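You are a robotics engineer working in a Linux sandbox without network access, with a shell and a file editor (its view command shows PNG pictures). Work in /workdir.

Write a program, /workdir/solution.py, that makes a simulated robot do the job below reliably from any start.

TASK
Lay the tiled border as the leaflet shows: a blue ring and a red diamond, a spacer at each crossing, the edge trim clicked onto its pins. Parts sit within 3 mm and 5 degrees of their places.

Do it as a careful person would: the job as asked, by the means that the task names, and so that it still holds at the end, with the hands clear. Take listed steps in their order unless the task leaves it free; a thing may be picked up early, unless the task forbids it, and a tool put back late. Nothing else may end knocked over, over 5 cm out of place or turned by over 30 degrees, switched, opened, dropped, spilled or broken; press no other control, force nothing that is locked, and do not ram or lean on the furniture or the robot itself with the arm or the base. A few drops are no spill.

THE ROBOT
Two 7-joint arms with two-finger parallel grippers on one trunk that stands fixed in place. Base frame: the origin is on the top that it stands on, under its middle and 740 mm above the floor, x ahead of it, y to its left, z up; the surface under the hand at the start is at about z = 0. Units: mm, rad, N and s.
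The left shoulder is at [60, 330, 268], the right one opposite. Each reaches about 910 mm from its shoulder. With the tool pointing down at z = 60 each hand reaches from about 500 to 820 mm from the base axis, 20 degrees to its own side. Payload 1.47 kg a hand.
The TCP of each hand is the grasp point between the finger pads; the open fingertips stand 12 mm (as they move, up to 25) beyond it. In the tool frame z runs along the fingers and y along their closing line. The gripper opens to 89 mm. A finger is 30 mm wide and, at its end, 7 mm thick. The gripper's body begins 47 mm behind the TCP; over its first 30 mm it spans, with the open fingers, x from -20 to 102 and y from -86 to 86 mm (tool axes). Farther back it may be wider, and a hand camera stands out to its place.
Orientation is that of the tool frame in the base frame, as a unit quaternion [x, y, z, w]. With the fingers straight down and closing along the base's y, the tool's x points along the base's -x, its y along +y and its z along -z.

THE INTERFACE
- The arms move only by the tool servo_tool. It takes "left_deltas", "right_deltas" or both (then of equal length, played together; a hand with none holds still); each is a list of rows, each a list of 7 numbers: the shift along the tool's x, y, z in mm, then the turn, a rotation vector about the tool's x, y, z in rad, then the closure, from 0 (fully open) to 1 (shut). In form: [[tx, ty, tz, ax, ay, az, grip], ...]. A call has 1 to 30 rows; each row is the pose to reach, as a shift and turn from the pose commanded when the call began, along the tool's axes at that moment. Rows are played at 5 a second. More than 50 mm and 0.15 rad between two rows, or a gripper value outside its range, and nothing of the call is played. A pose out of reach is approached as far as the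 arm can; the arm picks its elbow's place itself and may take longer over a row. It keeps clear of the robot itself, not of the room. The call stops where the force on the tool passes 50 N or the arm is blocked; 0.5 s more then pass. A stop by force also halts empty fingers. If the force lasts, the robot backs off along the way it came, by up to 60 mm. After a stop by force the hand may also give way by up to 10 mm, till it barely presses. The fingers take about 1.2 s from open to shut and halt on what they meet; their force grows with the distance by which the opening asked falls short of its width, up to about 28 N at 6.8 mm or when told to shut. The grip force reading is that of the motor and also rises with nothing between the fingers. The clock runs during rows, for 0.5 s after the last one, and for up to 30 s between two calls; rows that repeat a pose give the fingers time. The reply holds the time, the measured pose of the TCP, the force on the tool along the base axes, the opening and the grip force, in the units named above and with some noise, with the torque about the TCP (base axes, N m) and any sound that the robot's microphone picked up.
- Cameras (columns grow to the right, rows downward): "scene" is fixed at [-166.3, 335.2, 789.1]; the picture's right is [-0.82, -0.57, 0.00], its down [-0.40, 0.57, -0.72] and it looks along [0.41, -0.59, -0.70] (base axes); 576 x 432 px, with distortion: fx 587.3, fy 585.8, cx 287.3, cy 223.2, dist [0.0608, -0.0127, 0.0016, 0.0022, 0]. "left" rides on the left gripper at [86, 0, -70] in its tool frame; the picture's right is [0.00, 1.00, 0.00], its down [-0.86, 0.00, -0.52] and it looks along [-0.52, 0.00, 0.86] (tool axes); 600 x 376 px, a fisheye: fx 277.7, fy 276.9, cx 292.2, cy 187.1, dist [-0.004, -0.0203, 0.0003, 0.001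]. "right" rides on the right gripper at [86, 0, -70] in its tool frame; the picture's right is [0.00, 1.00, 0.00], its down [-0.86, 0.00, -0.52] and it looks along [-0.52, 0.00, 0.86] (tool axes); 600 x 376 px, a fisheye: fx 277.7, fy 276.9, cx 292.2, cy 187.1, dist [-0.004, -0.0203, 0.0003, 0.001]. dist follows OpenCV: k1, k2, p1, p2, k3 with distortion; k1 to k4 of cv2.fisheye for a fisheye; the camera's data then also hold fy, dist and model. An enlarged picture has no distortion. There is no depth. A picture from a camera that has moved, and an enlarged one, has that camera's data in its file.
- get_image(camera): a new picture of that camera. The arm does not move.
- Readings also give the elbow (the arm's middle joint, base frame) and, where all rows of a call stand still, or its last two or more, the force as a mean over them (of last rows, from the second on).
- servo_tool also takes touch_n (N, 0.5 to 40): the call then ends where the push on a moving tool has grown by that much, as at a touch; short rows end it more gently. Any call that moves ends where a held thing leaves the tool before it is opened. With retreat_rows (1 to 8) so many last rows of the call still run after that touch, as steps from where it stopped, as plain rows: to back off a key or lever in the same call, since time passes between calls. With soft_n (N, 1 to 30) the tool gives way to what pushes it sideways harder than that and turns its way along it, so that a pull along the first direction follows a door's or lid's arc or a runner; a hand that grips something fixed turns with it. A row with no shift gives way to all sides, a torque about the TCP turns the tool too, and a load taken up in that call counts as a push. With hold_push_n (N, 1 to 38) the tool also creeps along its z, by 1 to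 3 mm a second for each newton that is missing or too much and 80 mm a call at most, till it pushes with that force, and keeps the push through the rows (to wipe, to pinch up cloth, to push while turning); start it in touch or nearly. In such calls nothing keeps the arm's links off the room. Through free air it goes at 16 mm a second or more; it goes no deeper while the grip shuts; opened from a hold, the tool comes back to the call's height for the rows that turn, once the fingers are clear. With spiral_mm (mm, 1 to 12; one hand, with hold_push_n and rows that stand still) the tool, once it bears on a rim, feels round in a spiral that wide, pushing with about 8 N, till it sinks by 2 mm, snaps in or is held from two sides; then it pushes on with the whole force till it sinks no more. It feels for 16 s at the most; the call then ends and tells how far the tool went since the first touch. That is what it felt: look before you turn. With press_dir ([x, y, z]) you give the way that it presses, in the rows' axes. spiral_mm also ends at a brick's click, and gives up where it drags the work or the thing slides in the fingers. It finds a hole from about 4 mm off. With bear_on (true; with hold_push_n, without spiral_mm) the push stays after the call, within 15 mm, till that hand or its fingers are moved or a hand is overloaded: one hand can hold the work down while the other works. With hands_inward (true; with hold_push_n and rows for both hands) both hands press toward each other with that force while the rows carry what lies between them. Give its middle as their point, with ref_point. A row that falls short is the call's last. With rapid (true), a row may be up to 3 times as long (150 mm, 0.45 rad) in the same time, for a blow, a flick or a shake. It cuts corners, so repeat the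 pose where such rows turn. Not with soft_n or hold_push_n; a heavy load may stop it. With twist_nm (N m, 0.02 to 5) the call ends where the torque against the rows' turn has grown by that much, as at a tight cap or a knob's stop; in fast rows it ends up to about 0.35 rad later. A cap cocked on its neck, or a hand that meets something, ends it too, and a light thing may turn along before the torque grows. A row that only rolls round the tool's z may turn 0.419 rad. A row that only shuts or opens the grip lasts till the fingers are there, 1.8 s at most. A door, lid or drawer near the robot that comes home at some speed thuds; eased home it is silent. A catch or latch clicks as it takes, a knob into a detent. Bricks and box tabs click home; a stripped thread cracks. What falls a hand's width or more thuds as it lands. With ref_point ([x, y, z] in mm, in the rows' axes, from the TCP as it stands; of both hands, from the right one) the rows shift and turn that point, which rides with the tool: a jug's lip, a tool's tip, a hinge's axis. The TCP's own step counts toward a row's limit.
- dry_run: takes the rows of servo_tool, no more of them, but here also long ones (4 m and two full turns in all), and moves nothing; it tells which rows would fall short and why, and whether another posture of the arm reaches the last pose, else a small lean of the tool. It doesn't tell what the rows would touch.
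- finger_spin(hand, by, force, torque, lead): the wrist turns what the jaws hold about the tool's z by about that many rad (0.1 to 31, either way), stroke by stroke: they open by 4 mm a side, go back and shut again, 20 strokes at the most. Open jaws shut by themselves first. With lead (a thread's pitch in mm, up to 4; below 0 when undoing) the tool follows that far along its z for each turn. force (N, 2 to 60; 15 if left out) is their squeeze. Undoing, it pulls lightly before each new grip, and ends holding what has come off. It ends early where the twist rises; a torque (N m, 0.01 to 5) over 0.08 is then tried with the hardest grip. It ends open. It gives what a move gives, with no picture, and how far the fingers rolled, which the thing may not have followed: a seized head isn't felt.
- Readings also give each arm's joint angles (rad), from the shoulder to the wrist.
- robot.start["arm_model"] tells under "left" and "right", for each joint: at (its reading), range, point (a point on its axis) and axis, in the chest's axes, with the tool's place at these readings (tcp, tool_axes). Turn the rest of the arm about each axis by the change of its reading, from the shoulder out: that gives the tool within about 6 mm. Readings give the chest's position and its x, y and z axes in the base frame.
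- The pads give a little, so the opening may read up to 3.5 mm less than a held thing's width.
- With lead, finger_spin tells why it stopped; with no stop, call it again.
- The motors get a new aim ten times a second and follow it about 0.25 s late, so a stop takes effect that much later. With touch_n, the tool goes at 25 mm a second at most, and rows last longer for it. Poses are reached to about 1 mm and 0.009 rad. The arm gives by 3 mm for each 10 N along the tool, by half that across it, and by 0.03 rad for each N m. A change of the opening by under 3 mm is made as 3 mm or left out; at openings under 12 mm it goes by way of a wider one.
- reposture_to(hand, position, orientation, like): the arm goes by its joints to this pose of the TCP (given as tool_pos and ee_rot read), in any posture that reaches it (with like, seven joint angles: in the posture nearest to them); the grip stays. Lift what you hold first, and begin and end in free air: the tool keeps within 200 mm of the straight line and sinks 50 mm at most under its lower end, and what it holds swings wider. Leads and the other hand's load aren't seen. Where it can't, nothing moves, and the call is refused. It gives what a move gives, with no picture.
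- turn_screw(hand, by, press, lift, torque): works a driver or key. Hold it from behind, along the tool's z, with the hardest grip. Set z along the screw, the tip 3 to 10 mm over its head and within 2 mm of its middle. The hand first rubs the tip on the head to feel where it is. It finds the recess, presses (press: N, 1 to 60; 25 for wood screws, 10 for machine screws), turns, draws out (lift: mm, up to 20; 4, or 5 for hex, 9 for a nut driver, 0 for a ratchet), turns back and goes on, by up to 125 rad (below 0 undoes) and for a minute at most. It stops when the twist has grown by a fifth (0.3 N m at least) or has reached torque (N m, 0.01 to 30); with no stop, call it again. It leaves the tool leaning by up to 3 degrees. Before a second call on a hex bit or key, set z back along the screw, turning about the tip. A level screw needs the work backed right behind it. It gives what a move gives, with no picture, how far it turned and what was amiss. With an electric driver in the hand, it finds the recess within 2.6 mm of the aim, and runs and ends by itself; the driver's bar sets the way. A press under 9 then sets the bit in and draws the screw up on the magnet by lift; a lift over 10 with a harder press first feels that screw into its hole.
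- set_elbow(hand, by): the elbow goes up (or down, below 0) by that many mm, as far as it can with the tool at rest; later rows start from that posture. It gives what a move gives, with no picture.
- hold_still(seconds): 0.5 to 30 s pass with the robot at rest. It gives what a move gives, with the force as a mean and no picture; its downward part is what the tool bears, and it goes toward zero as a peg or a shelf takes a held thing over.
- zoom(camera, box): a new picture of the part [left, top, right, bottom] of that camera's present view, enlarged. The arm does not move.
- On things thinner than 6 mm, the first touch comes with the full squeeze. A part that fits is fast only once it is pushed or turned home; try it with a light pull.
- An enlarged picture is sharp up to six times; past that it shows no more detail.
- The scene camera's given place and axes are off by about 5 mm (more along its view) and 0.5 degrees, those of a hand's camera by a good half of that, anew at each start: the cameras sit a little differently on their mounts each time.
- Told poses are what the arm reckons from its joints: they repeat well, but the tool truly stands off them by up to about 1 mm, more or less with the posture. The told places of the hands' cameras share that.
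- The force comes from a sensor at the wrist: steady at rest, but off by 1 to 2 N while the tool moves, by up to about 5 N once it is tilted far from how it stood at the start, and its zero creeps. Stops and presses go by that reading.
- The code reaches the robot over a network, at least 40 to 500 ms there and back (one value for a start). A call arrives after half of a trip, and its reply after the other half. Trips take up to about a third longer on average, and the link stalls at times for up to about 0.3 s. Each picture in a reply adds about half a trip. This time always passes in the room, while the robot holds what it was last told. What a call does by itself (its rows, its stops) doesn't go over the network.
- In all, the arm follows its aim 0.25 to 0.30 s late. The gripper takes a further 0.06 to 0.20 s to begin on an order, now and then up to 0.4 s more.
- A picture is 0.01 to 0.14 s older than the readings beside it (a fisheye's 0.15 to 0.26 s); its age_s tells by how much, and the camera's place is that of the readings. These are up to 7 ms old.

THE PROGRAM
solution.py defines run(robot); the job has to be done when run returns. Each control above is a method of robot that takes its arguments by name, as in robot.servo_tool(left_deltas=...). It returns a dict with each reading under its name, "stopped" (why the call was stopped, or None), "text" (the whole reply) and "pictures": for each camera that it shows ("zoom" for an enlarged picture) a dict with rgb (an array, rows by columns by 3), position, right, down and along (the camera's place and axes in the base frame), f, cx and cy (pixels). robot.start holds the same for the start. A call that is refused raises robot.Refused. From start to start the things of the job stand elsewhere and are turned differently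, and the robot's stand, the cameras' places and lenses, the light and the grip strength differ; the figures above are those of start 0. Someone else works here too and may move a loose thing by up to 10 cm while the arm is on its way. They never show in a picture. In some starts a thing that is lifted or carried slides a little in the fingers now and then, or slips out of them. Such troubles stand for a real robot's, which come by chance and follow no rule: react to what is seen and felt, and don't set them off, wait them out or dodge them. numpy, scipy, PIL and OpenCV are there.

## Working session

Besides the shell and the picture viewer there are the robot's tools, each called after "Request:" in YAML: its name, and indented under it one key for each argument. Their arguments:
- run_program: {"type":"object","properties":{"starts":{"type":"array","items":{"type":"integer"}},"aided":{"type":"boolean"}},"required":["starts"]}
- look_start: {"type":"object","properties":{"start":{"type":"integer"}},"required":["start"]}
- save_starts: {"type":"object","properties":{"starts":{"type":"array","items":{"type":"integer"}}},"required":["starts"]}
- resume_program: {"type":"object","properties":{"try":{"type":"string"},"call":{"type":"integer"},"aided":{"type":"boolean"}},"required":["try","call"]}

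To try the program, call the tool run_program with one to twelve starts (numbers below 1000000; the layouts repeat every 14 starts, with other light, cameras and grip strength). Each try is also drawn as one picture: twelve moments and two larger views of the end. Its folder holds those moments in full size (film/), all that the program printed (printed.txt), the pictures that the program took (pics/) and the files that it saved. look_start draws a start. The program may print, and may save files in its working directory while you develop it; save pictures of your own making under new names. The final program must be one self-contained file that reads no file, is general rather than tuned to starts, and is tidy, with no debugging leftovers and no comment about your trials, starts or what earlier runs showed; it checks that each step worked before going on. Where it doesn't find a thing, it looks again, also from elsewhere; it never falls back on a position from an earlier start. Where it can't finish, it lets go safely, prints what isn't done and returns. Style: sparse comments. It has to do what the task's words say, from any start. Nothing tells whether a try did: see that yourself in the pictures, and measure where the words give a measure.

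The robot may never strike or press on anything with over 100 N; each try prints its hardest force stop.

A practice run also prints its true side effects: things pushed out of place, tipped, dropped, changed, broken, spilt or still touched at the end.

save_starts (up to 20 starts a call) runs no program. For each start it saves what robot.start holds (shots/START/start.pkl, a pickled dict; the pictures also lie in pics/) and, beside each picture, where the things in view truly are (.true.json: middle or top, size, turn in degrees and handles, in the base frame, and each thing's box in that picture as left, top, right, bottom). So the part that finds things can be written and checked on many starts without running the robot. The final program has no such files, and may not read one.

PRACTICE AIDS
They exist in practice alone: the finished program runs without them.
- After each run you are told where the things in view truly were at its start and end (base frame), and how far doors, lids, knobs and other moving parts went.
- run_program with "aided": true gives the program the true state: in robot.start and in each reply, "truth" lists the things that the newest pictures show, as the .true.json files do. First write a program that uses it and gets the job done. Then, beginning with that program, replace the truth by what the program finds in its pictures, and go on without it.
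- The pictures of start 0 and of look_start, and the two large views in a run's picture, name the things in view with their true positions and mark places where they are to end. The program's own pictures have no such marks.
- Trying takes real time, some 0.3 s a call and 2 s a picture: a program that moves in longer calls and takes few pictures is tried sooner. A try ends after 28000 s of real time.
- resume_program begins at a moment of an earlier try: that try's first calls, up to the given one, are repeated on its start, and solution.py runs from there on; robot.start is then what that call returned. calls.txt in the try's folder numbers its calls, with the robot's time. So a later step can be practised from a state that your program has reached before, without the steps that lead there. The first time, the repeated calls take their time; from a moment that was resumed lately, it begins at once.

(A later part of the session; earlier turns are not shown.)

```bash
cd /workdir && cat src/c.py
```

```text
# ---------------------------------------------------------------- arms

DOWN = np.diag([-1.0, 1.0, -1.0, 1.0])
BASES = {'left': np.array([60.0, 330.0]), 'right': np.array([60.0, -330.0])}
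PARKS = {'left': place(320, 250, 330, PI / 2), 'right': place(220, -600, 280, PI / 2)}
LOOKOUTS = {'left': [(300, -20, 250, 0.2), (300, -120, 250, PI / 2), (300, 0, 250, PI), (300, -100, 250, -PI / 2)],
            'right': [(300, -620, 250, PI / 2), (300, -400, 250, PI / 2), (320, -330, 250, PI),
                      (300, -330, 250, -PI / 2)]}


class Arm:
    def __init__(self, robot, side):
        self.robot, self.side, self.base = robot, side, BASES[side]
        self.camera, self.lens = Camera(), robot.start['pictures'][side]
        self.closure, self.shift, self.parked, self.snaps = 0.0, np.eye(4), False, 0
        self.read(robot.start)
        self.aim = self.wake = self.pose

    def read(self, reply):
        self.reply = reply
        axes = Rotation.from_quat(reply[self.side + '_ee_rot']).as_matrix()
        self.pose = rigid(axes, reply[self.side + '_tool_pos']) @ DOWN
        self.opening, self.force = reply[self.side + '_opening'], np.array(reply[self.side + '_ft_force'])
        self.joints = reply[self.side + '_joint angles']
        self.snaps += any('heard' in line and 'snap' in line for line in reply['text'].split('\n'))

    def unfold(self, pose):
        """Radius and bearing from the arm's base, height, turn of the wrist, and the two tilts."""
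        dx, dy = pose[:2, 3] - self.base
        bearing, yaw = np.arctan2(dy, dx), heading(pose)
        tilt = Rotation.from_matrix((place(yaw=-yaw) @ pose)[:3, :3]).as_rotvec()
        return np.array([np.hypot(dx, dy), bearing, pose[2, 3], (yaw - bearing + 0.1) % (2 * PI) - 0.1, *tilt[:2]])

    def fold(self, v):
        x, y = self.base + v[0] * np.array([np.cos(v[1]), np.sin(v[1])])
        return place(x, y, v[2], v[1] + v[3]) @ motion(np.array([0, 0, 0, v[4], v[5], 0]))

    def sweep(self, way, step, turn):
        """Poses along a way that swings round the base and keeps the wrist within its range."""
        path, way = [], [self.unfold(pose) for pose in way]
        for a, b in zip(way, way[1:]):
            d = b - a
            length = np.linalg.norm([d[0], d[1] * max(a[0], b[0]), d[2]])
            n = int(max(1, np.ceil(length / step), np.ceil(np.linalg.norm([d[1] + d[3], d[4], d[5]]) / turn)))
            path += [self.fold(a + d * k / n) for k in range(1, n + 1)]
        return path

    def ease(self, pose):
        """Roughly how many mm a pose lies inside what the arm can reach."""
        wrist = pose[:2, 3] + 250 * pose[:2, 2]
        own, other = (np.linalg.norm(wrist - self.base * (1, s)) for s in (1, -1))
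        turn = (heading(pose) - np.arctan2(*(wrist - self.base)[::-1])) % (2 * PI)
        return min(own - (180 if turn > PI else 192), 712 - np.hypot(own, pose[2, 3] - 25), other - 180,
                   200 * (PI - 0.35 - abs(turn - PI)))

    def rows(self, path):
        rows, last = [], np.zeros(3)
        for pose in path:
            step = inv(self.aim @ DOWN) @ pose @ DOWN
            turn = Rotation.from_matrix(step[:3, :3]).as_rotvec()
            other_way = turn * (1 - 2 * PI / max(np.linalg.norm(turn), 1e-9))
            last = min(turn, other_way, key=lambda v: np.linalg.norm(v - last))
            rows.append([*map(float, step[:3, 3]), *map(float, last), self.closure])
        return {self.side + '_deltas': rows}

    def reaches(self, way):
        scale = 1.0
        while len(path := self.sweep([self.aim, *way], 80 * scale, 0.6 * scale)) > 30 and scale < 5:
            scale *= 1.2
        try:
            text = self.robot.dry_run(**self.rows(path))['text']
        except self.robot.Refused:
            note('dry refused', len(path))  #DEV
            return False
        if 'every row is in reach' not in text: note('dry', self.side, len(path), text[:230].replace('\n', ' '))  #DEV
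        return 'every row is in reach' in text

    def play(self, path, **options):
        """Plays the rows; False where they were cut short. The wake is the pose two rows before their end."""
        reply = self.robot.servo_tool(**self.rows(path), **options)
        self.read(reply)
        reached = int(np.argmin([apart(pose, self.pose) for pose in path]))
        self.wake, self.aim, self.parked = ([self.aim] * 2 + path)[reached], path[-1], False
        miss = inv(self.aim) @ self.pose
        shift, turn = np.linalg.norm(miss[:3, 3]), lean(miss) + abs(heading(miss))
        if reply['stopped'] and 'touch_n' not in options or not reply['stopped'] and (shift > 4 or turn > .05): note('  cut', self.side, show(self.pose), 'aim', show(self.aim), reply[self.side + '_ft_force'], brief(reply))  #DEV
        if reply['stopped'] or shift > 1.8 or turn > 0.025:
            self.aim = self.pose
        return not reply['stopped'] and shift < 12 and turn < 0.08

    def move(self, *way, step=40.0, rest=1, **options):
        path = self.sweep([self.aim, *way], step, 0.14)
        path += [path[-1]] * rest
        return all(self.play(self.sweep([self.aim, path[k]], step + 1, 0.145) + path[k + 1:k + 20], **options)
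                   for k in range(0, len(path), 20))

    def go(self, *way, **options):
        done = self.move(*way, **options)
        if done and not np.allclose(self.aim, way[-1], atol=1e-3) and np.linalg.norm(self.force) < 4:
            done = self.move(way[-1])
        if not done:
            raise Trouble(f'the {self.side} arm was stopped on its way')

    def go_exactly(self, *way):
        """The motors ignore tiny steps, so the last one is made large in both shift and turn."""
        self.go(*way[:-1], raised(way[-1], 2.5) @ place(yaw=0.022), way[-1], rest=2)

    def hop_to(self, goal, slack, lift=0.0):
        """Hops till the hand's readings, not just its aim, agree with the goal, or something is in the way."""
        force = self.force
        for _ in range(4):
            miss, turn = goal[:2, 3] - self.pose[:2, 3], wrap(heading(goal) - heading(self.pose))
            if np.linalg.norm(miss) < slack and abs(turn) < 0.007 or np.linalg.norm((self.force - force)[:2]) > 2:
                return
            turn *= abs(turn) > 0.005
            aim = place(*miss, lift) @ swivelled(self.aim, turn)
            self.go(raised(self.aim, 2.5), raised(swivelled(aim, 0.015 * np.sign(turn)), 2.5), aim, rest=2)
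            lift = 0.0

    def lower(self, by, force, step, up=(0, 0, 1)):
        """Goes down till the hand meets something; gives how far it went."""
        top = self.aim
        done = self.move(place(*np.multiply(up, -by)) @ top, step=step, touch_n=force)
        went = (top[:3, 3] - self.pose[:3, 3]) @ up
        if not done:
            self.aim = place(*np.multiply(up, -went)) @ top
        return went

    def wiggle(self, depth, radius):
        """Circles twice while it pushes down."""
        low = raised(self.aim, -depth)
        self.play([place(*point) @ low for point in ring(radius, 0, 6)] * 2 + [low] * 2)

    @property
    def twisted(self):
        return abs(self.joints[2]) > 1.2

    def untwist(self):
        """The shoulder winds up over many moves, till its limits keep the elbow from rising."""
        _, bearing, _, turn, _, _ = self.unfold(self.aim)
        sign, tool = 1 if self.side == 'right' else -1, self.aim @ DOWN
        like = [sign * bearing, -0.6, 0, self.joints[3], 0, 1.35, sign * (PI - turn)]
        was = self.joints  #DEV
        with contextlib.suppress(self.robot.Refused):
            self.read(self.robot.reposture_to(hand=self.side, position=tool[:3, 3].tolist(), like=list(map(float, like)),
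                                              orientation=Rotation.from_matrix(tool[:3, :3]).as_quat().tolist()))
        note('  untwist', self.side, was, self.joints, show(self.pose), brief(self.reply))  #DEV
        self.aim = self.pose

    def keep_elbow_up(self):
        out, elbow = self.pose[:2, 3] - self.base, self.reply[self.side + '_elbow'][:2] - self.base
        if abs(out[0] * elbow[1] - out[1] * elbow[0]) > 95 * np.linalg.norm(out):
            self.read(self.robot.set_elbow(hand=self.side, by=200))
            note('  elbow', self.side, elbow + self.base, self.reply[self.side + '_elbow'])  #DEV
            self.aim = self.pose

    def ask(self, opening):
        self.closure = float(np.clip(1 - (opening + 0.3) / 88.9, 0, 1)) if opening else 1.0

    def grip(self, opening):
        self.ask(opening)
        self.play([self.aim] * 3)

    def look(self, points=None):
        """The camera's whole view, or the part of it that holds the points, enlarged."""
        if points is None:
            name, reply = self.side, self.robot.get_image(camera=self.side)
        else:
            uv = fisheye(self.lens, apply(inv(self.pose @ DOWN @ rigid(CAMERA_AXES, CAMERA_AT)), points))
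            lo, hi = np.clip(uv.min(0) - 4, 0, (540, 316)), np.clip(uv.max(0) + 4, 60, (600, 376))
            name, reply = 'zoom', self.robot.zoom(camera=self.side, box=[int(v) for v in (*lo, *hi)])
        return View(reply['pictures'][name], self.pose, self.opening, self.camera)


# ---------------------------------------------------------------- planning

BOARD_BOXES = [((-85, -130, 0), (75, 130, BED)), ((52, -113, 0), (60, 113, RAIL)),
               ((-52, 105, 0), (52, 113, RAIL)), ((-52, -113, 0), (52, -105, RAIL)),
               ((-62, 82, 0), (-56, 88, 22)), ((-62, -88, 0), (-56, -82, 22))]
STOREYS = np.array([0, 60, 75, 90, 105, 120, 140, 160, 180, 210, 240, 280])
DEPTHS = {'blue': 6.0, 'red': 6.0, 'spacer': 9.5, 'trim': 5.5}
DISC = (0, 0, -15.8)
ROWS = (26.85, -26.9)
COLUMNS = (-79.9, -26.65, 26.65, 79.9)
CORNERS = ((0, 0), (0, 3), (1, 0), (1, 3))


@functools.lru_cache(None)
def hand_points(opening):
    half, tip = opening / 2, -fingertip(opening)
    wide = max(half + 42, 60)
    finger = np.vstack([lattice((-15, half, tip), (15, half + 7.5, tip), 3.8),
                        lattice((-16, half + 2, tip + 17), (16, half + 15, tip + 17), 7),
                        lattice((-20, half + 28, tip + 40), (20, half + 28, tip + 40), 20)])
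    body = [lattice((-104, -wide, 47), (22, wide, 47), 26), lattice((-114, -wide, 77), (42, wide, 77), 32)]
    return np.vstack([finger, finger * (1, -1, 1), *body, ring(55, 150, 12), ring(55, 230, 12)])


def grips(part):
    """(cost, the hand's pose in the part's frame, whether the part can be laid or stood up with it)."""
    if part.toppled:
        disc, yaw = apply(part.pose, DISC), np.arctan2(*-part.pose[1::-1, 2])
        for turn, pitch in itertools.product((0, PI), (-0.35, -0.45, -0.25, 0, 0.3)):
            depth = 3.3 if pitch else 7.5
            shift = max(15 - (7.8 - depth * np.cos(pitch)) / np.sin(abs(pitch)), -2) * -np.sign(pitch) if pitch else 0
            hand = place(*disc, yaw + turn) @ pitched(pitch) @ place(shift, 0, fingertip(part.width) - depth)
            if turn == 0 or pitch >= 0:
                yield 8 * (pitch >= 0) + 5 * abs(pitch + 0.35), inv(part.pose) @ hand, pitch < 0
        return
    if part.kind in TILES and part.up == 'side':
        for turn, pitch in itertools.product((PI, 0), (0, 0.3, -0.3)):
            yield 8 * (not turn) + 5 * abs(pitch), place(0, 0, -14, turn) @ pitched(pitch) @ place(z=fingertip(50)), turn > 0
        return
    if part.kind == 'spacer':
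        turns, shifts = [(k * PI / 8, (2, 1, 0, 1)[k % 4]) for k in range(16)], [(7, 0)]
    elif part.kind == 'trim':
        turns, shifts = [(PI / 2, 0), (-PI / 2, 0)], [(s, (s / 35) ** 2) for s in (0, 25, -25, 50, -50, 68, -68)]
    else:
        turns, shifts = [(k * PI / 2, 0) for k in range(4)], [(0, 0), (10, 1.5), (-10, 1.5)]
    for (turn, a), (shift, b), pitch in itertools.product(turns, shifts, (0, 0.2, -0.2, 0.35, -0.35, 0.47, -0.47)):
        depth = min(part.height, 16) - 3 - 15 * np.sin(abs(pitch)) if pitch else DEPTHS[part.kind]
        shift *= part.kind != 'spacer' or not pitch
        grip = place(0, 0, -depth, turn) @ place(shift) @ pitched(pitch) @ place(z=fingertip(part.width))
        fits = pitch < -0.3 if part.kind in TILES and part.up == 'back' else pitch == 0
        yield a + b + 5 * abs(pitch) + 8 * (part.up != 'top' and not fits), grip, fits


def resting(part, grip, fits):
    """The pose, about the origin, in which a part is let go: tipped toward upright where it lies
    wrongly and the grip fits for that."""
    pick, pose = part.pose @ grip, place(z=part.height, yaw=heading(part.pose))
    if part.toppled:
        pose = place(yaw=heading(pick)) @ pitched(min(1.15, fits * lean(part.pose) - np.arcsin(pick[2, 0]))) @ inv(grip)
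    elif part.up == 'top' or not fits:
        return pose
    elif part.up == 'back':
        pose = pose @ grip @ pitched(PI / 2) @ inv(grip)
    else:
        pose = pose @ pitched(-1.0)
    points = apply(grip, hand_points(part.width))
    if not part.toppled:
        points = np.vstack([points, corners(part.lo, part.hi)])
    x, y, _ = apply(pose, (0, 0, -part.height / 2))
    return place(-x, -y, 0.8 - apply(pose, points)[:, 2].min()) @ pose


def settled(part, pose):
    """The pose that a part takes when it is let go in this one, and which face is up then."""
    x, y, _ = apply(pose, (0, 0, -part.height / 2))
    if lean(pose) < 0.7 or part.up == 'side':
        up = part.up if lean(pose) < 0.7 else 'top'
        return place(x, y, Part(part.kind, pose, up).height, heading(pose)), up
    if part.up == 'back':
        return place(x, y, Part(part.kind, pose, 'side').height, np.arctan2(*-pose[1::-1, 2])), 'side'
    return pose, 'top'


class Plan:
    """An arm takes a part with a grip and brings it to a goal: a slot, or a free spot (slot None)."""

    def __init__(self, arm, part, grip, goal=None, slot=None):
        self.arm, self.part, self.grip, self.goal, self.slot = arm, part, grip, goal, slot
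        self.width, self.wide = part.width, part.width + (8 if part.kind in TILES else 12)
        self.key = (arm.side, part.kind, *np.round(flat(part.pose @ grip) / (15, 15, 0.3)), round(lean(grip), 1))

    @property
    def pick(self):
        return self.part.pose @ self.grip

    @property
    def up(self):
        """The way out from the pick: as steep as the plane of the jaws allows."""
        closing = self.pick[:3, 1]
        up = (0, 0, 1) - closing * closing[2]
        return up / np.linalg.norm(up)

    def above(self, by):
        return place(*self.up * by) @ self.pick

    @property
    def hover(self):
        """The hand's pose with the part just above all that lies on the board."""
        return raised(self.goal, FACE + 4 - self.part.lowest(self.goal)) @ self.grip


class Room:
    def __init__(self, board, heights, bare):
        self.board, self.bare = board, bare
        self.fixed = [(board, np.array(lo, float), np.array(hi, float)) for lo, hi in BOARD_BOXES]
        self.distance = CELL * np.stack([cv2.distanceTransform((heights <= z).astype(np.uint8), cv2.DIST_L2, 5)
                                         for z in STOREYS]).clip(0, 1000)
        self.loose, self.laid = [], {}

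    @property
    def parts(self):
        return [*self.loose, *self.laid.values()]

    def boxes(self, without=None):
        return self.fixed + [part.box() for part in self.parts if part is not without]

    def near_board(self, part):
        return (abs(apply(inv(self.board), part.pose[:3, 3])[:2]) < np.add((85, 130), part.hi[1])).all()

    @staticmethod
    def cells(points):
        index = np.round((points[:, :2] - GRID[0, 0]) / CELL).astype(int)
        return tuple(np.clip(index, 0, np.array(GRID.shape[:2]) - 1).T)

    def clearance(self, points, without):
        storey = np.maximum(np.searchsorted(STOREYS, points[:, 2] - 5, 'right') - 1, 0)
        least = self.distance[(storey, *self.cells(points))].min() - 4 if points[:, 2].min() > -0.1 else -1
        low = points[points[:, 2] < 75]
        for T, lo, hi in self.boxes(without) if len(low) else ():
            q = (low - T[:3, 3]) @ T[:3, :3]
            least = min(least, np.sqrt((np.maximum(np.maximum(lo - q, q - hi), 0) ** 2).sum(1).min()))
        return least

    def room_for(self, arm, poses, opening, without=None):
        points = []
        for pose in poses:
            inward = np.r_[arm.base - pose[:2, 3], 0]
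            wrist = apply(pose, (0, 0, 245)) + 76 * inward / np.linalg.norm(inward)
            points += [apply(pose, hand_points(round(opening))), wrist + ring(60, -45, 10)]
        return self.clearance(np.vstack(points), without)

    def room_at(self, points, without):
        posts = [(BASES['left'], 62), (BASES['right'], 62), ((0, 0), 48)]
        return min(self.clearance(points, without),
                   *(np.linalg.norm(points[:, :2] - at, axis=1).min() - radius for at, radius in posts))

    def room_under(self, part, poses):
        points = np.vstack([lattice(part.lo, (*part.hi[:2], part.lo[2]), 9), corners(part.lo, part.hi)])
        return self.room_at(np.vstack([apply(pose, points) for pose in poses]), part)

    def routes(self, arm, start, end, opening, plan=None):
        """Clear ways between two poses: up, over, perhaps by a detour, and down."""
        part, found = plan and plan.part, []
        floor = min(max(start[2, 3], end[2, 3] + (3 if plan else 0)), 160)
        detours = [(0, 0), (-90, 0), (0, -90), (50, 0), (0, 50), (50, 50), (-170, 0), (0, -170), (-90, -90)]
        for (out, back), rise in itertools.product(detours, (0, -160, 18, 45, 90)):
            a, b = (at_height(pose, max(pose[2, 3], floor + rise)) for pose in (start, end))
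            way = [a] + [place(out) @ a] * bool(out) + [place(back) @ b] * bool(back) + [b]
            path = [a] + arm.sweep(way, 20, 0.2)
            if any(len(way) == len(other) and np.allclose(way, other) for other in found):
                continue
            if min(map(arm.ease, path)) < min(0, arm.ease(start), arm.ease(end)) - 1:
                continue
            if self.room_for(arm, path, opening, part) < min(4, self.room_for(arm, [a, b], opening, part) - 1):
                continue
            if plan is None or self.room_under(part, [pose @ inv(plan.grip) for pose in path]) > 4:
                found.append(way)
                yield [pose for pose in way if not np.allclose(pose, start) and not np.allclose(pose, end)] + [end]

    def holds(self, arm, part, fit_only):
        """(cost, grip, whether it fits) for the ways in which an arm can get at a part."""
        found = []
        for cost, grip, fits in grips(part):
            pick = part.pose @ grip
            if fit_only and not fits or (ease := arm.ease(pick)) < 0:
                continue
            room = self.room_for(arm, [pick], Plan(arm, part, grip).wide, part)
            if room > 0.5:
                found.append((cost + max(0, 6 - room) + max(0, 25 - ease) / 8, grip, fits))
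        return sorted(found, key=lambda f: f[0])

    def direct_plans(self, arm, parts, wishes):
        """wishes: (slot, kind, pose, cost)."""
        found = []
        for part in parts:
            wanted = [wish for wish in wishes if wish[1] == part.kind]
            for cost, grip, _ in self.holds(arm, part, True) if wanted else ():
                for slot, _, goal, extra in wanted:
                    ease = min(arm.ease(goal @ grip), arm.ease(raised(goal @ grip, 20)))
                    if ease > 0 and self.room_for(arm, [goal @ grip], part.width + 6, part) > 0.5:
                        found.append((cost + extra + max(0, 25 - ease) / 8, Plan(arm, part, grip, goal, slot)))
        return found

    def propped_plans(self, arm, trim, grip):
        """Plans that roll the trim onto its next face. One end rests on a tile, which leaves room for the lower finger."""
        found = []
        for slot, turn, flip in itertools.product(CORNERS, (0, 0.4, -0.4, 0.75, -0.75), (0, PI)):
            x, y = ROWS[slot[0]], COLUMNS[slot[1]]
            over = 25 / np.cos(turn)
            slope = motion(np.array([0, over, 0, -np.arcsin(FACE / (226 - over)), 0, 0]))
            edge = self.board @ place(x, y, FACE, turn + PI * (y < 0)) @ slope @ place(0, 113 - over)
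            goal = edge @ place(yaw=flip) @ pitched(-1.08) @ place(trim.hi[0], 0, trim.height)
            if slot in self.laid and (ease := arm.ease(goal @ grip)) > 10 and self.room_for(arm, [goal @ grip], 24, trim) > 6:
                if self.room_at(apply(edge, lattice((-14, -55, 1), (14, 113, 1), 9)), trim) > 3:
                    found.append((abs(turn) - min(ease, 80) / 50, Plan(arm, trim, grip, goal)))
        return [plan for _, plan in sorted(found, key=lambda f: f[0])]

    def side_plans(self, arm, part, grip, fits, suits):
        """Plans that bring a part to a free spot of the table that suits, the nearest first."""
        if fits and part.kind == 'trim' and part.up != 'top':
            yield from self.propped_plans(arm, part, grip)
            return
        here, rest = flat(part.pose) * (1, 1, 0), resting(part, grip, fits)
        found = [here] if part.grounded and lean(rest) < 0.3 else []
        spots = [np.array([x, y, turn]) for x, y in lattice((150, -560), (450, 60), 30)
                 for turn in (0, 0.4, -0.4, 0.9, -0.9, 1.57, -1.57, 2.3, -2.3, PI)]
        upright = Part(part.kind, rest)
        under = lattice(upright.lo - (12, 12, 0), (*upright.hi[:2] + 12, upright.lo[2]), 9)
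        for spot in sorted(spots, key=lambda s: np.hypot(*(s - here)[:2]) + 40 * abs(s[2])):
            goal = place(*spot[:2], 0, spot[2]) @ rest
            pose = place(*spot[:2], upright.height, heading(goal))
            if any(np.linalg.norm((spot - other) * (1, 1, 60)) < 50 for other in found):
                continue
            if part.kind == 'trim' and abs(wrap(heading(goal), PI)) > 1.2 or arm.ease(goal @ grip) < 10:
                continue
            points = apply(pose, under)
            if not self.bare[self.cells(points)].all() or self.room_at(points, part) < 4:
                continue
            if self.room_for(arm, [goal @ grip], part.width + 8, part) < 6:
                continue
            was = part.pose, part.up
            part.lay(*settled(part, goal))
            good = suits(part)
            part.lay(*was)
            if good:
                found.append(spot)
                yield Plan(arm, part, grip, goal)
```

```bash
cd /workdir && cat src/a.py
```

```text
"""Lays the tiled border: eight tiles, three spacers and the edge trim (mm, rad, N)."""
import collections
import contextlib
import functools
import itertools

import cv2
import numpy as np
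from scipy.spatial.transform import Rotation

PI = np.pi
BED, RAIL, FACE = 12.0, 20.0, 28.0
CROSSINGS = (-53.0, 0.0, 53.0)
CAMERA_AT = np.array([86.0, 0.0, -70.0])
CAMERA_AXES = np.array([[0, 1, 0], [-0.8552, 0, -0.5184], [-0.5184, 0, 0.8552]]).T
LIGHT, BLUE, RED, GREEN, TABLE = range(5)


class Trouble(Exception):
    pass


# ---------------------------------------------------------------- geometry

def wrap(angle, period=2 * PI):
    return (angle + period / 2) % period - period / 2


def rigid(axes, at):
    T = np.eye(4)
    T[:3, :3], T[:3, 3] = axes, at
    return T


def motion(v):
    return rigid(Rotation.from_rotvec(v[3:6]).as_matrix(), v[:3])


def place(x=0.0, y=0.0, z=0.0, yaw=0.0):
    return motion(np.array([x, y, z, 0, 0, yaw], float))


def pitched(angle):
    return motion(np.array([0, 0, 0, 0, angle, 0], float))


def inv(T):
    return rigid(T[:3, :3].T, -T[:3, :3].T @ T[:3, 3])


def apply(T, points):
    return np.asarray(points, float) @ T[:3, :3].T + T[:3, 3]


def heading(T):
    return np.arctan2(T[1, 0] - T[0, 1], T[0, 0] + T[1, 1])


def lean(T):
    return np.arccos(np.clip(T[2, 2], -1, 1))


def levelled(T, z):
    return place(*T[:2, 3], z, heading(T))


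def raised(T, by):
    return place(z=by) @ T


def at_height(T, z):
    return raised(T, z - T[2, 3])


def swivelled(T, by):
    return rigid(place(yaw=by)[:3, :3] @ T[:3, :3], T[:3, 3])


def flat(T):
    return np.array([T[0, 3], T[1, 3], heading(T)])


def apart(A, B):
    return np.hypot(*(A[:2, 3] - B[:2, 3]))


def corners(lo, hi):
    return np.array(list(itertools.product(*zip(lo, hi))), float)


def lattice(lo, hi, step):
    axes = [np.linspace(a, b, int(np.ceil((b - a) / step)) + 1) for a, b in zip(lo, hi)]
    return np.stack(np.meshgrid(*axes, indexing='ij'), -1).reshape(-1, len(lo))


def ring(radius, z, n=24):
    a = np.arange(n) * 2 * PI / n
    return np.c_[radius * np.cos(a), radius * np.sin(a), np.full(n, z)]


def hidden(eye, points, boxes):
    """Which points lie behind one of the boxes (pose, low corner, high corner)."""
    out = np.zeros(points.shape[:-1], bool)
    for T, lo, hi in boxes:
        start = apply(inv(T), eye)
        way = apply(inv(T), points) - start + 1e-9
        a, b = (lo - start) / way, (hi - start) / way
        enter, leave = np.minimum(a, b).max(-1), np.maximum(a, b).min(-1)
        out |= (enter < leave) & (enter < 1) & (leave > 0)
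    return out


def fingertip(opening):
    return np.interp(opening, [0, 15, 30, 49, 60, 70, 80, 89], [24.3, 25.2, 25.0, 23.3, 21.5, 19.2, 16.0, 12.2])


def hand_boxes(hand, opening, margin=0.0):
    """A hand's pose is an upright frame at its TCP: z up from the fingers, x away from the camera."""
    tip, half = -fingertip(opening), opening / 2
    spans = [((-38, -90, 47), (40, 90, 80))]
    for lo, hi in (((-15, half, tip), (15, half + 7.5, 30)),
                   ((-16, half + 2, tip + 17), (16, half + 15, 30)),
                   ((-20, half + 3, tip + 40), (20, half + 28, 50)),
                   ((-20, half + 3, tip + 56), (20, half + 44, 50))):
        spans += [(lo, hi), ((lo[0], -hi[1], lo[2]), (hi[0], -lo[1], hi[2]))]
    return [(hand, np.array(lo) - margin, np.array(hi) + margin) for lo, hi in spans]


# ---------------------------------------------------------------- pictures

class Camera:
    """What has been learned of a hand's camera: how it sits, and the table's tint in its eyes."""

    def __init__(self):
        self.mount, self.table, self.margin = np.zeros(6), np.zeros(2), 5.0


class View:
    def __init__(self, picture, hand, opening, camera):
        self.lens = {k: v for k, v in picture.items() if k != 'rgb'}
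        self.rgb = picture['rgb']
        u, _, v = np.linalg.svd(np.c_[picture['right'], picture['down'], picture['along']])
        self.told = rigid(u @ v, picture['position'])
        self.hand, self.opening, self.camera = hand, opening, camera
        self.shift = np.eye(4)
        r, g, b = cv2.split(cv2.GaussianBlur(self.rgb.astype(np.float32), (0, 0), 0.7))
        self.layers = [(r + g + b) / 3, b - r, r - g, g - np.maximum(r, b), 40 * np.log((g + 6) ** 2 / (r + 6) / (b + 6))]
        r, g, b = (np.log(cv2.GaussianBlur(c, (0, 0), 0.7) + 6) for c in (r, g, b))
        self.tints = cv2.merge([g - r, g - b])

    @property
    def pose(self):
        return self.shift @ self.told @ motion(self.camera.mount)

    @property
    def eye(self):
        return self.pose[:3, 3]

    def pixels(self, q):
        lens = self.lens
        if lens.get('model') == 'fisheye':
            return fisheye(lens, q)
        return q[..., :2] / np.maximum(q[..., 2:], 1.0) * lens['f'] + (lens['cx'], lens['cy'])

    def project(self, points):
        return self.pixels(apply(inv(self.pose), points))

    def sample(self, image, uv):
        grid = uv.reshape(-1, uv.shape[-2], 2).astype(np.float32)
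        out = cv2.remap(image, grid, None, cv2.INTER_LINEAR, borderMode=cv2.BORDER_REPLICATE)
        return out.reshape(uv.shape[:-1] + image.shape[2:])

    def sees(self, points, boxes=()):
        q = apply(inv(self.pose), points)
        uv = self.pixels(q)
        rows, cols = self.rgb.shape[:2]
        ok = (uv > 3).all(-1) & (uv < (cols - 4, rows - 4)).all(-1)
        ok &= q[..., 2] > 0.52 * np.linalg.norm(q, axis=-1)
        boxes = hand_boxes(self.shift @ self.hand, self.opening, self.camera.margin) + list(boxes)
        ok[ok] = ~hidden(self.eye, points[ok], boxes)
        return ok

    def colours(self, points):
        """How far each point looks like table, spacer, blue or red paint: 0 to 1."""
        a, b = np.moveaxis(self.sample(self.tints, self.project(points)) - self.camera.table, -1, 0)
        shares = {'table': (0.1 - np.hypot(a, b)) / 0.05, 'spacer': (np.minimum(a, b) - 0.1) / 0.12,
                  'blue': (a - b - 0.25) / 0.3, 'red': (-a - abs(b) - 0.2) / 0.25}
        return {name: np.clip(share, 0, 1).astype(np.float32) for name, share in shares.items()}


def fisheye(lens, q):
    r = np.hypot(q[..., 0], q[..., 1]) + 1e-9
    a = np.arctan2(r, q[..., 2])
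    a = a * np.polyval([*lens['dist'][::-1], 1], np.minimum(a, 1.3) ** 2)
    return q[..., :2] * (a / r)[..., None] * (lens['f'], lens['fy']) + (lens['cx'], lens['cy'])


# ---------------------------------------------------------------- edge models
# A row of a model: point, direction along the edge, direction across it, layer, sign of the
# layer's change across it (0: either), weight.

def stroke(a, b, across, layer, sign, weight=1.0, step=2.0):
    a, b = np.array(a, float), np.array(b, float)
    n = max(1, int(np.linalg.norm(b - a) / step))
    along = (b - a) / np.linalg.norm(b - a)
    return np.array([[*(a + (b - a) * (k + 0.5) / n), *along, *across, layer, sign, weight] for k in range(n)])


def arc(centre, radius, first, last, layer, sign, weight=1.0, step=2.0):
    n = int(radius * (last - first) / step)
    a = first + (last - first) * (np.arange(n) + 0.5) / n
    out = np.c_[np.cos(a), np.sin(a), np.zeros(n)]
    return np.c_[centre + radius * out, -out[:, 1], out[:, 0], out[:, 2], out, np.tile([layer, sign, weight], (n, 1))]


def tile_edges(colour):
    """The origin is the middle of the face; the motif grows from the corner at (25, 25)."""
    def both(x, y0, y1, layer, sign, weight):
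        return [stroke((x, y0, 0), (x, y1, 0), (np.sign(x), 0, 0), layer, sign, weight),
                stroke((y0, x, 0), (y1, x, 0), (0, np.sign(x), 0), layer, sign, weight)]
    rows = both(-25, -23, 23, LIGHT, -1, 0.6)
    if colour == 'blue':
        rows += both(25, -18, 5, BLUE, -1, 1) + both(25, 7.5, 24, LIGHT, -1, 0.6)
        rows += [arc((25, 25, 0), 19, PI + 0.05, 1.5 * PI - 0.05, BLUE, 1),
                 arc((25, 25, 0), 44, PI + 0.03, 1.5 * PI - 0.03, BLUE, -1)]
    else:
        rows += both(25, -22, 24, BLUE, 1, 1)
        rows += [stroke((23, -23, 0), (-23, 23, 0), (1, 1, 0), RED, 1),
                 stroke((24, 4, 0), (4, 24, 0), (1, 1, 0), RED, -1)]
    return np.vstack(rows)


def rim(lo, hi, z, eye, on_table, step):
    """The top edges of a grey block. Where its side faces the eye, they part grey from grey."""
    rows = []
    for k, (end, sign) in itertools.product((0, 1), ((lo, -1), (hi, 1))):
        a, b = np.array([*lo, z]) + (2, 2, 0), np.array([*hi, z]) - (2, 2, 0)
        a[k] = b[k] = end[k]
        green = on_table and (eye[k] - end[k]) * sign < 0.05 * eye[2]
        rows.append(stroke(a, b, np.eye(3)[k] * sign, *((TABLE, 1) if green else (LIGHT, 0)), 1, step))
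    return rows


def board_edges(eye):
    """The origin lies on the table under the middle crossing, with x toward the back rail."""
    rows = rim((-85, -130), (75, 130), BED, eye, True, 5)
    rows += [stroke((x, -103, RAIL), (x, 103, RAIL), (1, 0, 0), LIGHT, 0, 0.6, 4) for x in (52.15, 59.85)]
    rows += [stroke((-50, y, RAIL), (50, y, RAIL), (0, 1, 0), LIGHT, 0, 0.6, 4)
             for y in (-112.85, -105.15, 105.15, 112.85)]
    return np.vstack(rows)


def trim_edges(half, eye, on_table):
    """Its top is the narrower face and has the holes."""
    sides, ends = (rim((-half, -113), (half, 113), 0, eye, on_table, step)[k:k + 2] for k, step in ((0, 7), (2, 1.5)))
    return np.vstack(sides + ends + [arc((0, y, 0), 3, 0, 2 * PI, LIGHT, 1, 1, 0.7) for y in (-85, 85) if half == 7])


def silhouette(view, pose, parts, layer, sign, step=0.7):
    """The outline that a union of convex parts has in a view."""
    hulls, rows = [], []
    for part in parts:
        uv = view.project(apply(pose, part)).astype(np.float32)
        order = cv2.convexHull(uv, returnPoints=False)[:, 0]
        hulls.append(uv[order])
        eye = apply(inv(pose), view.eye)
        for a, b in zip(part[order], part[np.roll(order, 1)]):
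            across = np.cross(b - a, a - eye)
            across *= np.sign(across @ (a - part.mean(0))) / np.linalg.norm(across)
            rows.append(stroke(a, b, across, layer, sign, 1, step))
    rows = np.vstack(rows)
    free = np.ones(len(rows), bool)
    for gap in (0.15, 0.7):
        outside = view.project(apply(pose, rows[:, :3] + gap * rows[:, 6:9]))
        for hull in hulls:
            free &= np.array([cv2.pointPolygonTest(hull, tuple(map(float, p)), False) < 0 for p in outside])
    return rows[free]


TILES = {colour: tile_edges(colour) for colour in ('blue', 'red')}
SPACER = [corners((-10.95, -1.1, -25.45), (10.95, 1.1, -16.55)),
          corners((-1.1, -10.95, -25.45), (1.1, 10.95, -16.55)),
          np.vstack([ring(9, -16.5), ring(9, -15)]), np.vstack([ring(5, -15), ring(5, -1), ring(4, 0)])]


class Part:
    """A loose thing. Its pose is that of the middle of its top. A tile or the trim may have its 'side' or
    'back' up instead: the pose is then that face's, and from a side the top lies toward x."""
    SIZES = {'blue': (50, 50, 16), 'red': (50, 50, 16), 'spacer': (22, 22, 25.5), 'trim': (14, 226, 16)}

    def __init__(self, kind, pose, up='top'):
        self.kind = kind
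        self.lay(pose, up)

    def lay(self, pose, up):
        self.pose, self.up = pose, up
        x, y, self.height = self.SIZES[self.kind][::-1 if up == 'side' else 1]
        self.lo, self.hi = np.array([-x / 2, -y / 2, -self.height]), np.array([x / 2, y / 2, 0])

    def box(self, margin=0.0):
        return self.pose, self.lo - margin, self.hi + margin

    def lowest(self, pose):
        return apply(pose, corners(self.lo, self.hi))[:, 2].min()

    def gap(self, other):
        """How far the other's middle is from this part's outline."""
        return np.linalg.norm(np.maximum(abs(apply(inv(self.pose), other.middle)) - self.hi, 0)[:2])

    @property
    def middle(self):
        return apply(self.pose, (0, 0, -self.height / 2))

    @property
    def toppled(self):
        return self.kind == 'spacer' and lean(self.pose) > 0.7

    @property
    def width(self):
        """What the jaws close on: of a spacer its stem, or its disc when it lies on its side."""
        if self.kind == 'spacer':
            return 18 if self.toppled else 10
        return 50 if self.kind in TILES else 2 * self.hi[0]

    @property
    def grounded(self):
        return lean(self.pose) < 1e-3 and abs(self.pose[2, 3] - self.height) < 0.1

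    @property
    def ready(self):
        return self.grounded and self.up == 'top'

    def edges(self, view, on_table=False):
        if self.kind == 'spacer':
            return lambda pose: silhouette(view, pose, SPACER, GREEN, -1)
        if self.kind == 'trim':
            return lambda pose: trim_edges(self.hi[0], apply(inv(pose), view.eye), on_table)
        if self.up != 'top':
            return lambda pose: np.vstack(rim(self.lo[:2], self.hi[:2], 0, apply(inv(pose), view.eye), False, 1.5))
        return TILES[self.kind]


# ---------------------------------------------------------------- fitting

def find_edges(view, pose, rows, reach, boxes):
    """Looks across each model edge, `reach` mm to either side, for the step that it expects."""
    points = apply(pose, rows[:, :3])
    keep = view.sees(points, boxes)
    rows, points = rows[keep], points[keep]
    if not len(rows):
        return rows, np.zeros((0, 2)), np.zeros((0, 2)), np.zeros(0)
    uv = view.project(points)
    along = view.project(points + rows[:, 3:6] @ pose[:3, :3].T * 0.1) - uv
    along /= np.linalg.norm(along, axis=1, keepdims=True) + 1e-9
    normal = along[:, ::-1] * (1, -1)
    across = view.project(points + rows[:, 6:9] @ pose[:3, :3].T * 0.1) - uv
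    normal *= np.where((normal * across).sum(1) < 0, -1, 1)[:, None]
    scale = view.lens['f'] / np.median(np.linalg.norm(points - view.eye, axis=1))
    span = max(2.0, reach * scale)
    steps = np.arange(-np.ceil(span) - 1.5, np.ceil(span) + 1.6, 0.5)
    line = uv[:, None] + normal[:, None] * steps[:, None]
    profile, index = np.zeros(line.shape[:2]), np.arange(len(rows))
    for layer in np.unique(rows[:, 9]).astype(int):
        own = rows[:, 9] == layer
        profile[own] = sum(view.sample(view.layers[layer], line[own] + along[own, None] * k) for k in range(-2, 3)) / 5
    slope, steps = profile[:, 4:] - profile[:, :-4], steps[2:-2]
    slope = np.where(rows[:, 10:11] == 0, abs(slope), slope * rows[:, 10:11])
    peaks = (slope[:, 1:-1] >= slope[:, :-2]) & (slope[:, 1:-1] > slope[:, 2:])
    merit = peaks * np.maximum(slope[:, 1:-1], 0) * np.exp(-0.5 * (steps[1:-1] / span) ** 2)
    k = merit.argmax(1) + 1
    a, b, c = slope[index, k - 1], slope[index, k], slope[index, k + 1]
    offset = steps[k] + 0.25 * np.clip((c - a) / np.maximum(2 * b - a - c, 1e-6), -1, 1)
    strength = np.clip((merit.max(1) - 1.5) / 6, 0, 1)
    return rows, normal, uv + normal * offset[:, None], strength


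def refine(things, poses, spread, reaches, start=0.0):
    """Fits unknowns x, with prior `spread`, so that the models lie on the pictures' edges.

    things: (view, rows or a function of the pose that gives them, boxes in the way);
    poses(x): each model's pose in the base frame. Gives x and, for each thing, the share of its
    visible edges that was found and their number.
    """
    spread = np.array(spread, float)
    free = np.flatnonzero(spread)
    x = np.zeros(len(spread)) + start
    eyes = [inv(view.pose) for view, _, _ in things]

    def misfit(x):
        return np.concatenate([((thing[0].pixels(apply(eye @ T, rows[:, :3])) - uv) * normal).sum(1)
                               for thing, eye, T, (rows, normal, uv, _) in zip(things, eyes, poses(x), found)])

    for reach in reaches:
        found = [find_edges(view, T, rows(T) if callable(rows) else rows, reach, boxes)
                 for (view, rows, boxes), T in zip(things, poses(x))]
        weight = np.concatenate([rows[:, 11] * strength for rows, _, _, strength in found])
        if not weight.any():
            return x, [(0.0, 0)] * len(things)
        e = misfit(x)
        J = np.array([misfit(x + 1e-3 * spread * (np.arange(len(x)) == k)) - e for k in free]).T / 1e-3
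        now, change = x[free] / spread[free], np.zeros(len(free))
        for _ in range(6):
            left = e + J @ change
            size = max(0.6, 1.5 * np.median(abs(left[weight > 0])))
            w = weight / (1 + (left / size) ** 2) ** 1.5 / (1.5 * size) ** 2
            change = -np.linalg.solve(J.T @ (J * w[:, None]) + np.eye(len(free)), J.T @ (w * e) + now)
        x[free] += change * spread[free]
    hit = (abs(misfit(x)) < 1.6) & (np.concatenate([f[3] for f in found]) > 0.3)
    hits = np.split(hit, np.cumsum([len(f[0]) for f in found])[:-1])
    return x, [(h.mean() if len(h) else 0.0, len(h)) for h in hits]


def fit(views, part, pose, spread, reaches, boxes=(), axes=None, on_table=False):
    """A part's pose and the share of its edges found; `spread` is along `axes`, or else along its own."""
    frame = pose if axes is None else rigid(axes[:3, :3], pose[:3, 3])
    rest = inv(frame) @ pose
    x, found = refine([(view, part.edges(view, on_table), boxes) for view in views],
                      lambda x: [frame @ motion(x) @ rest] * len(views), spread, reaches)
    count = sum(n for _, n in found)
    return frame @ motion(x) @ rest, sum(share * n for share, n in found) / count if count > 20 else 0.0


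def best_fit(views, part, guesses, *args, enough=0.85, **options):
    best = (part.pose, 0.0)
    for guess in guesses:
        best = max(best, fit(views, part, guess, *args, **options), key=lambda f: f[1])
        if best[1] > enough:
            break
    return best
```

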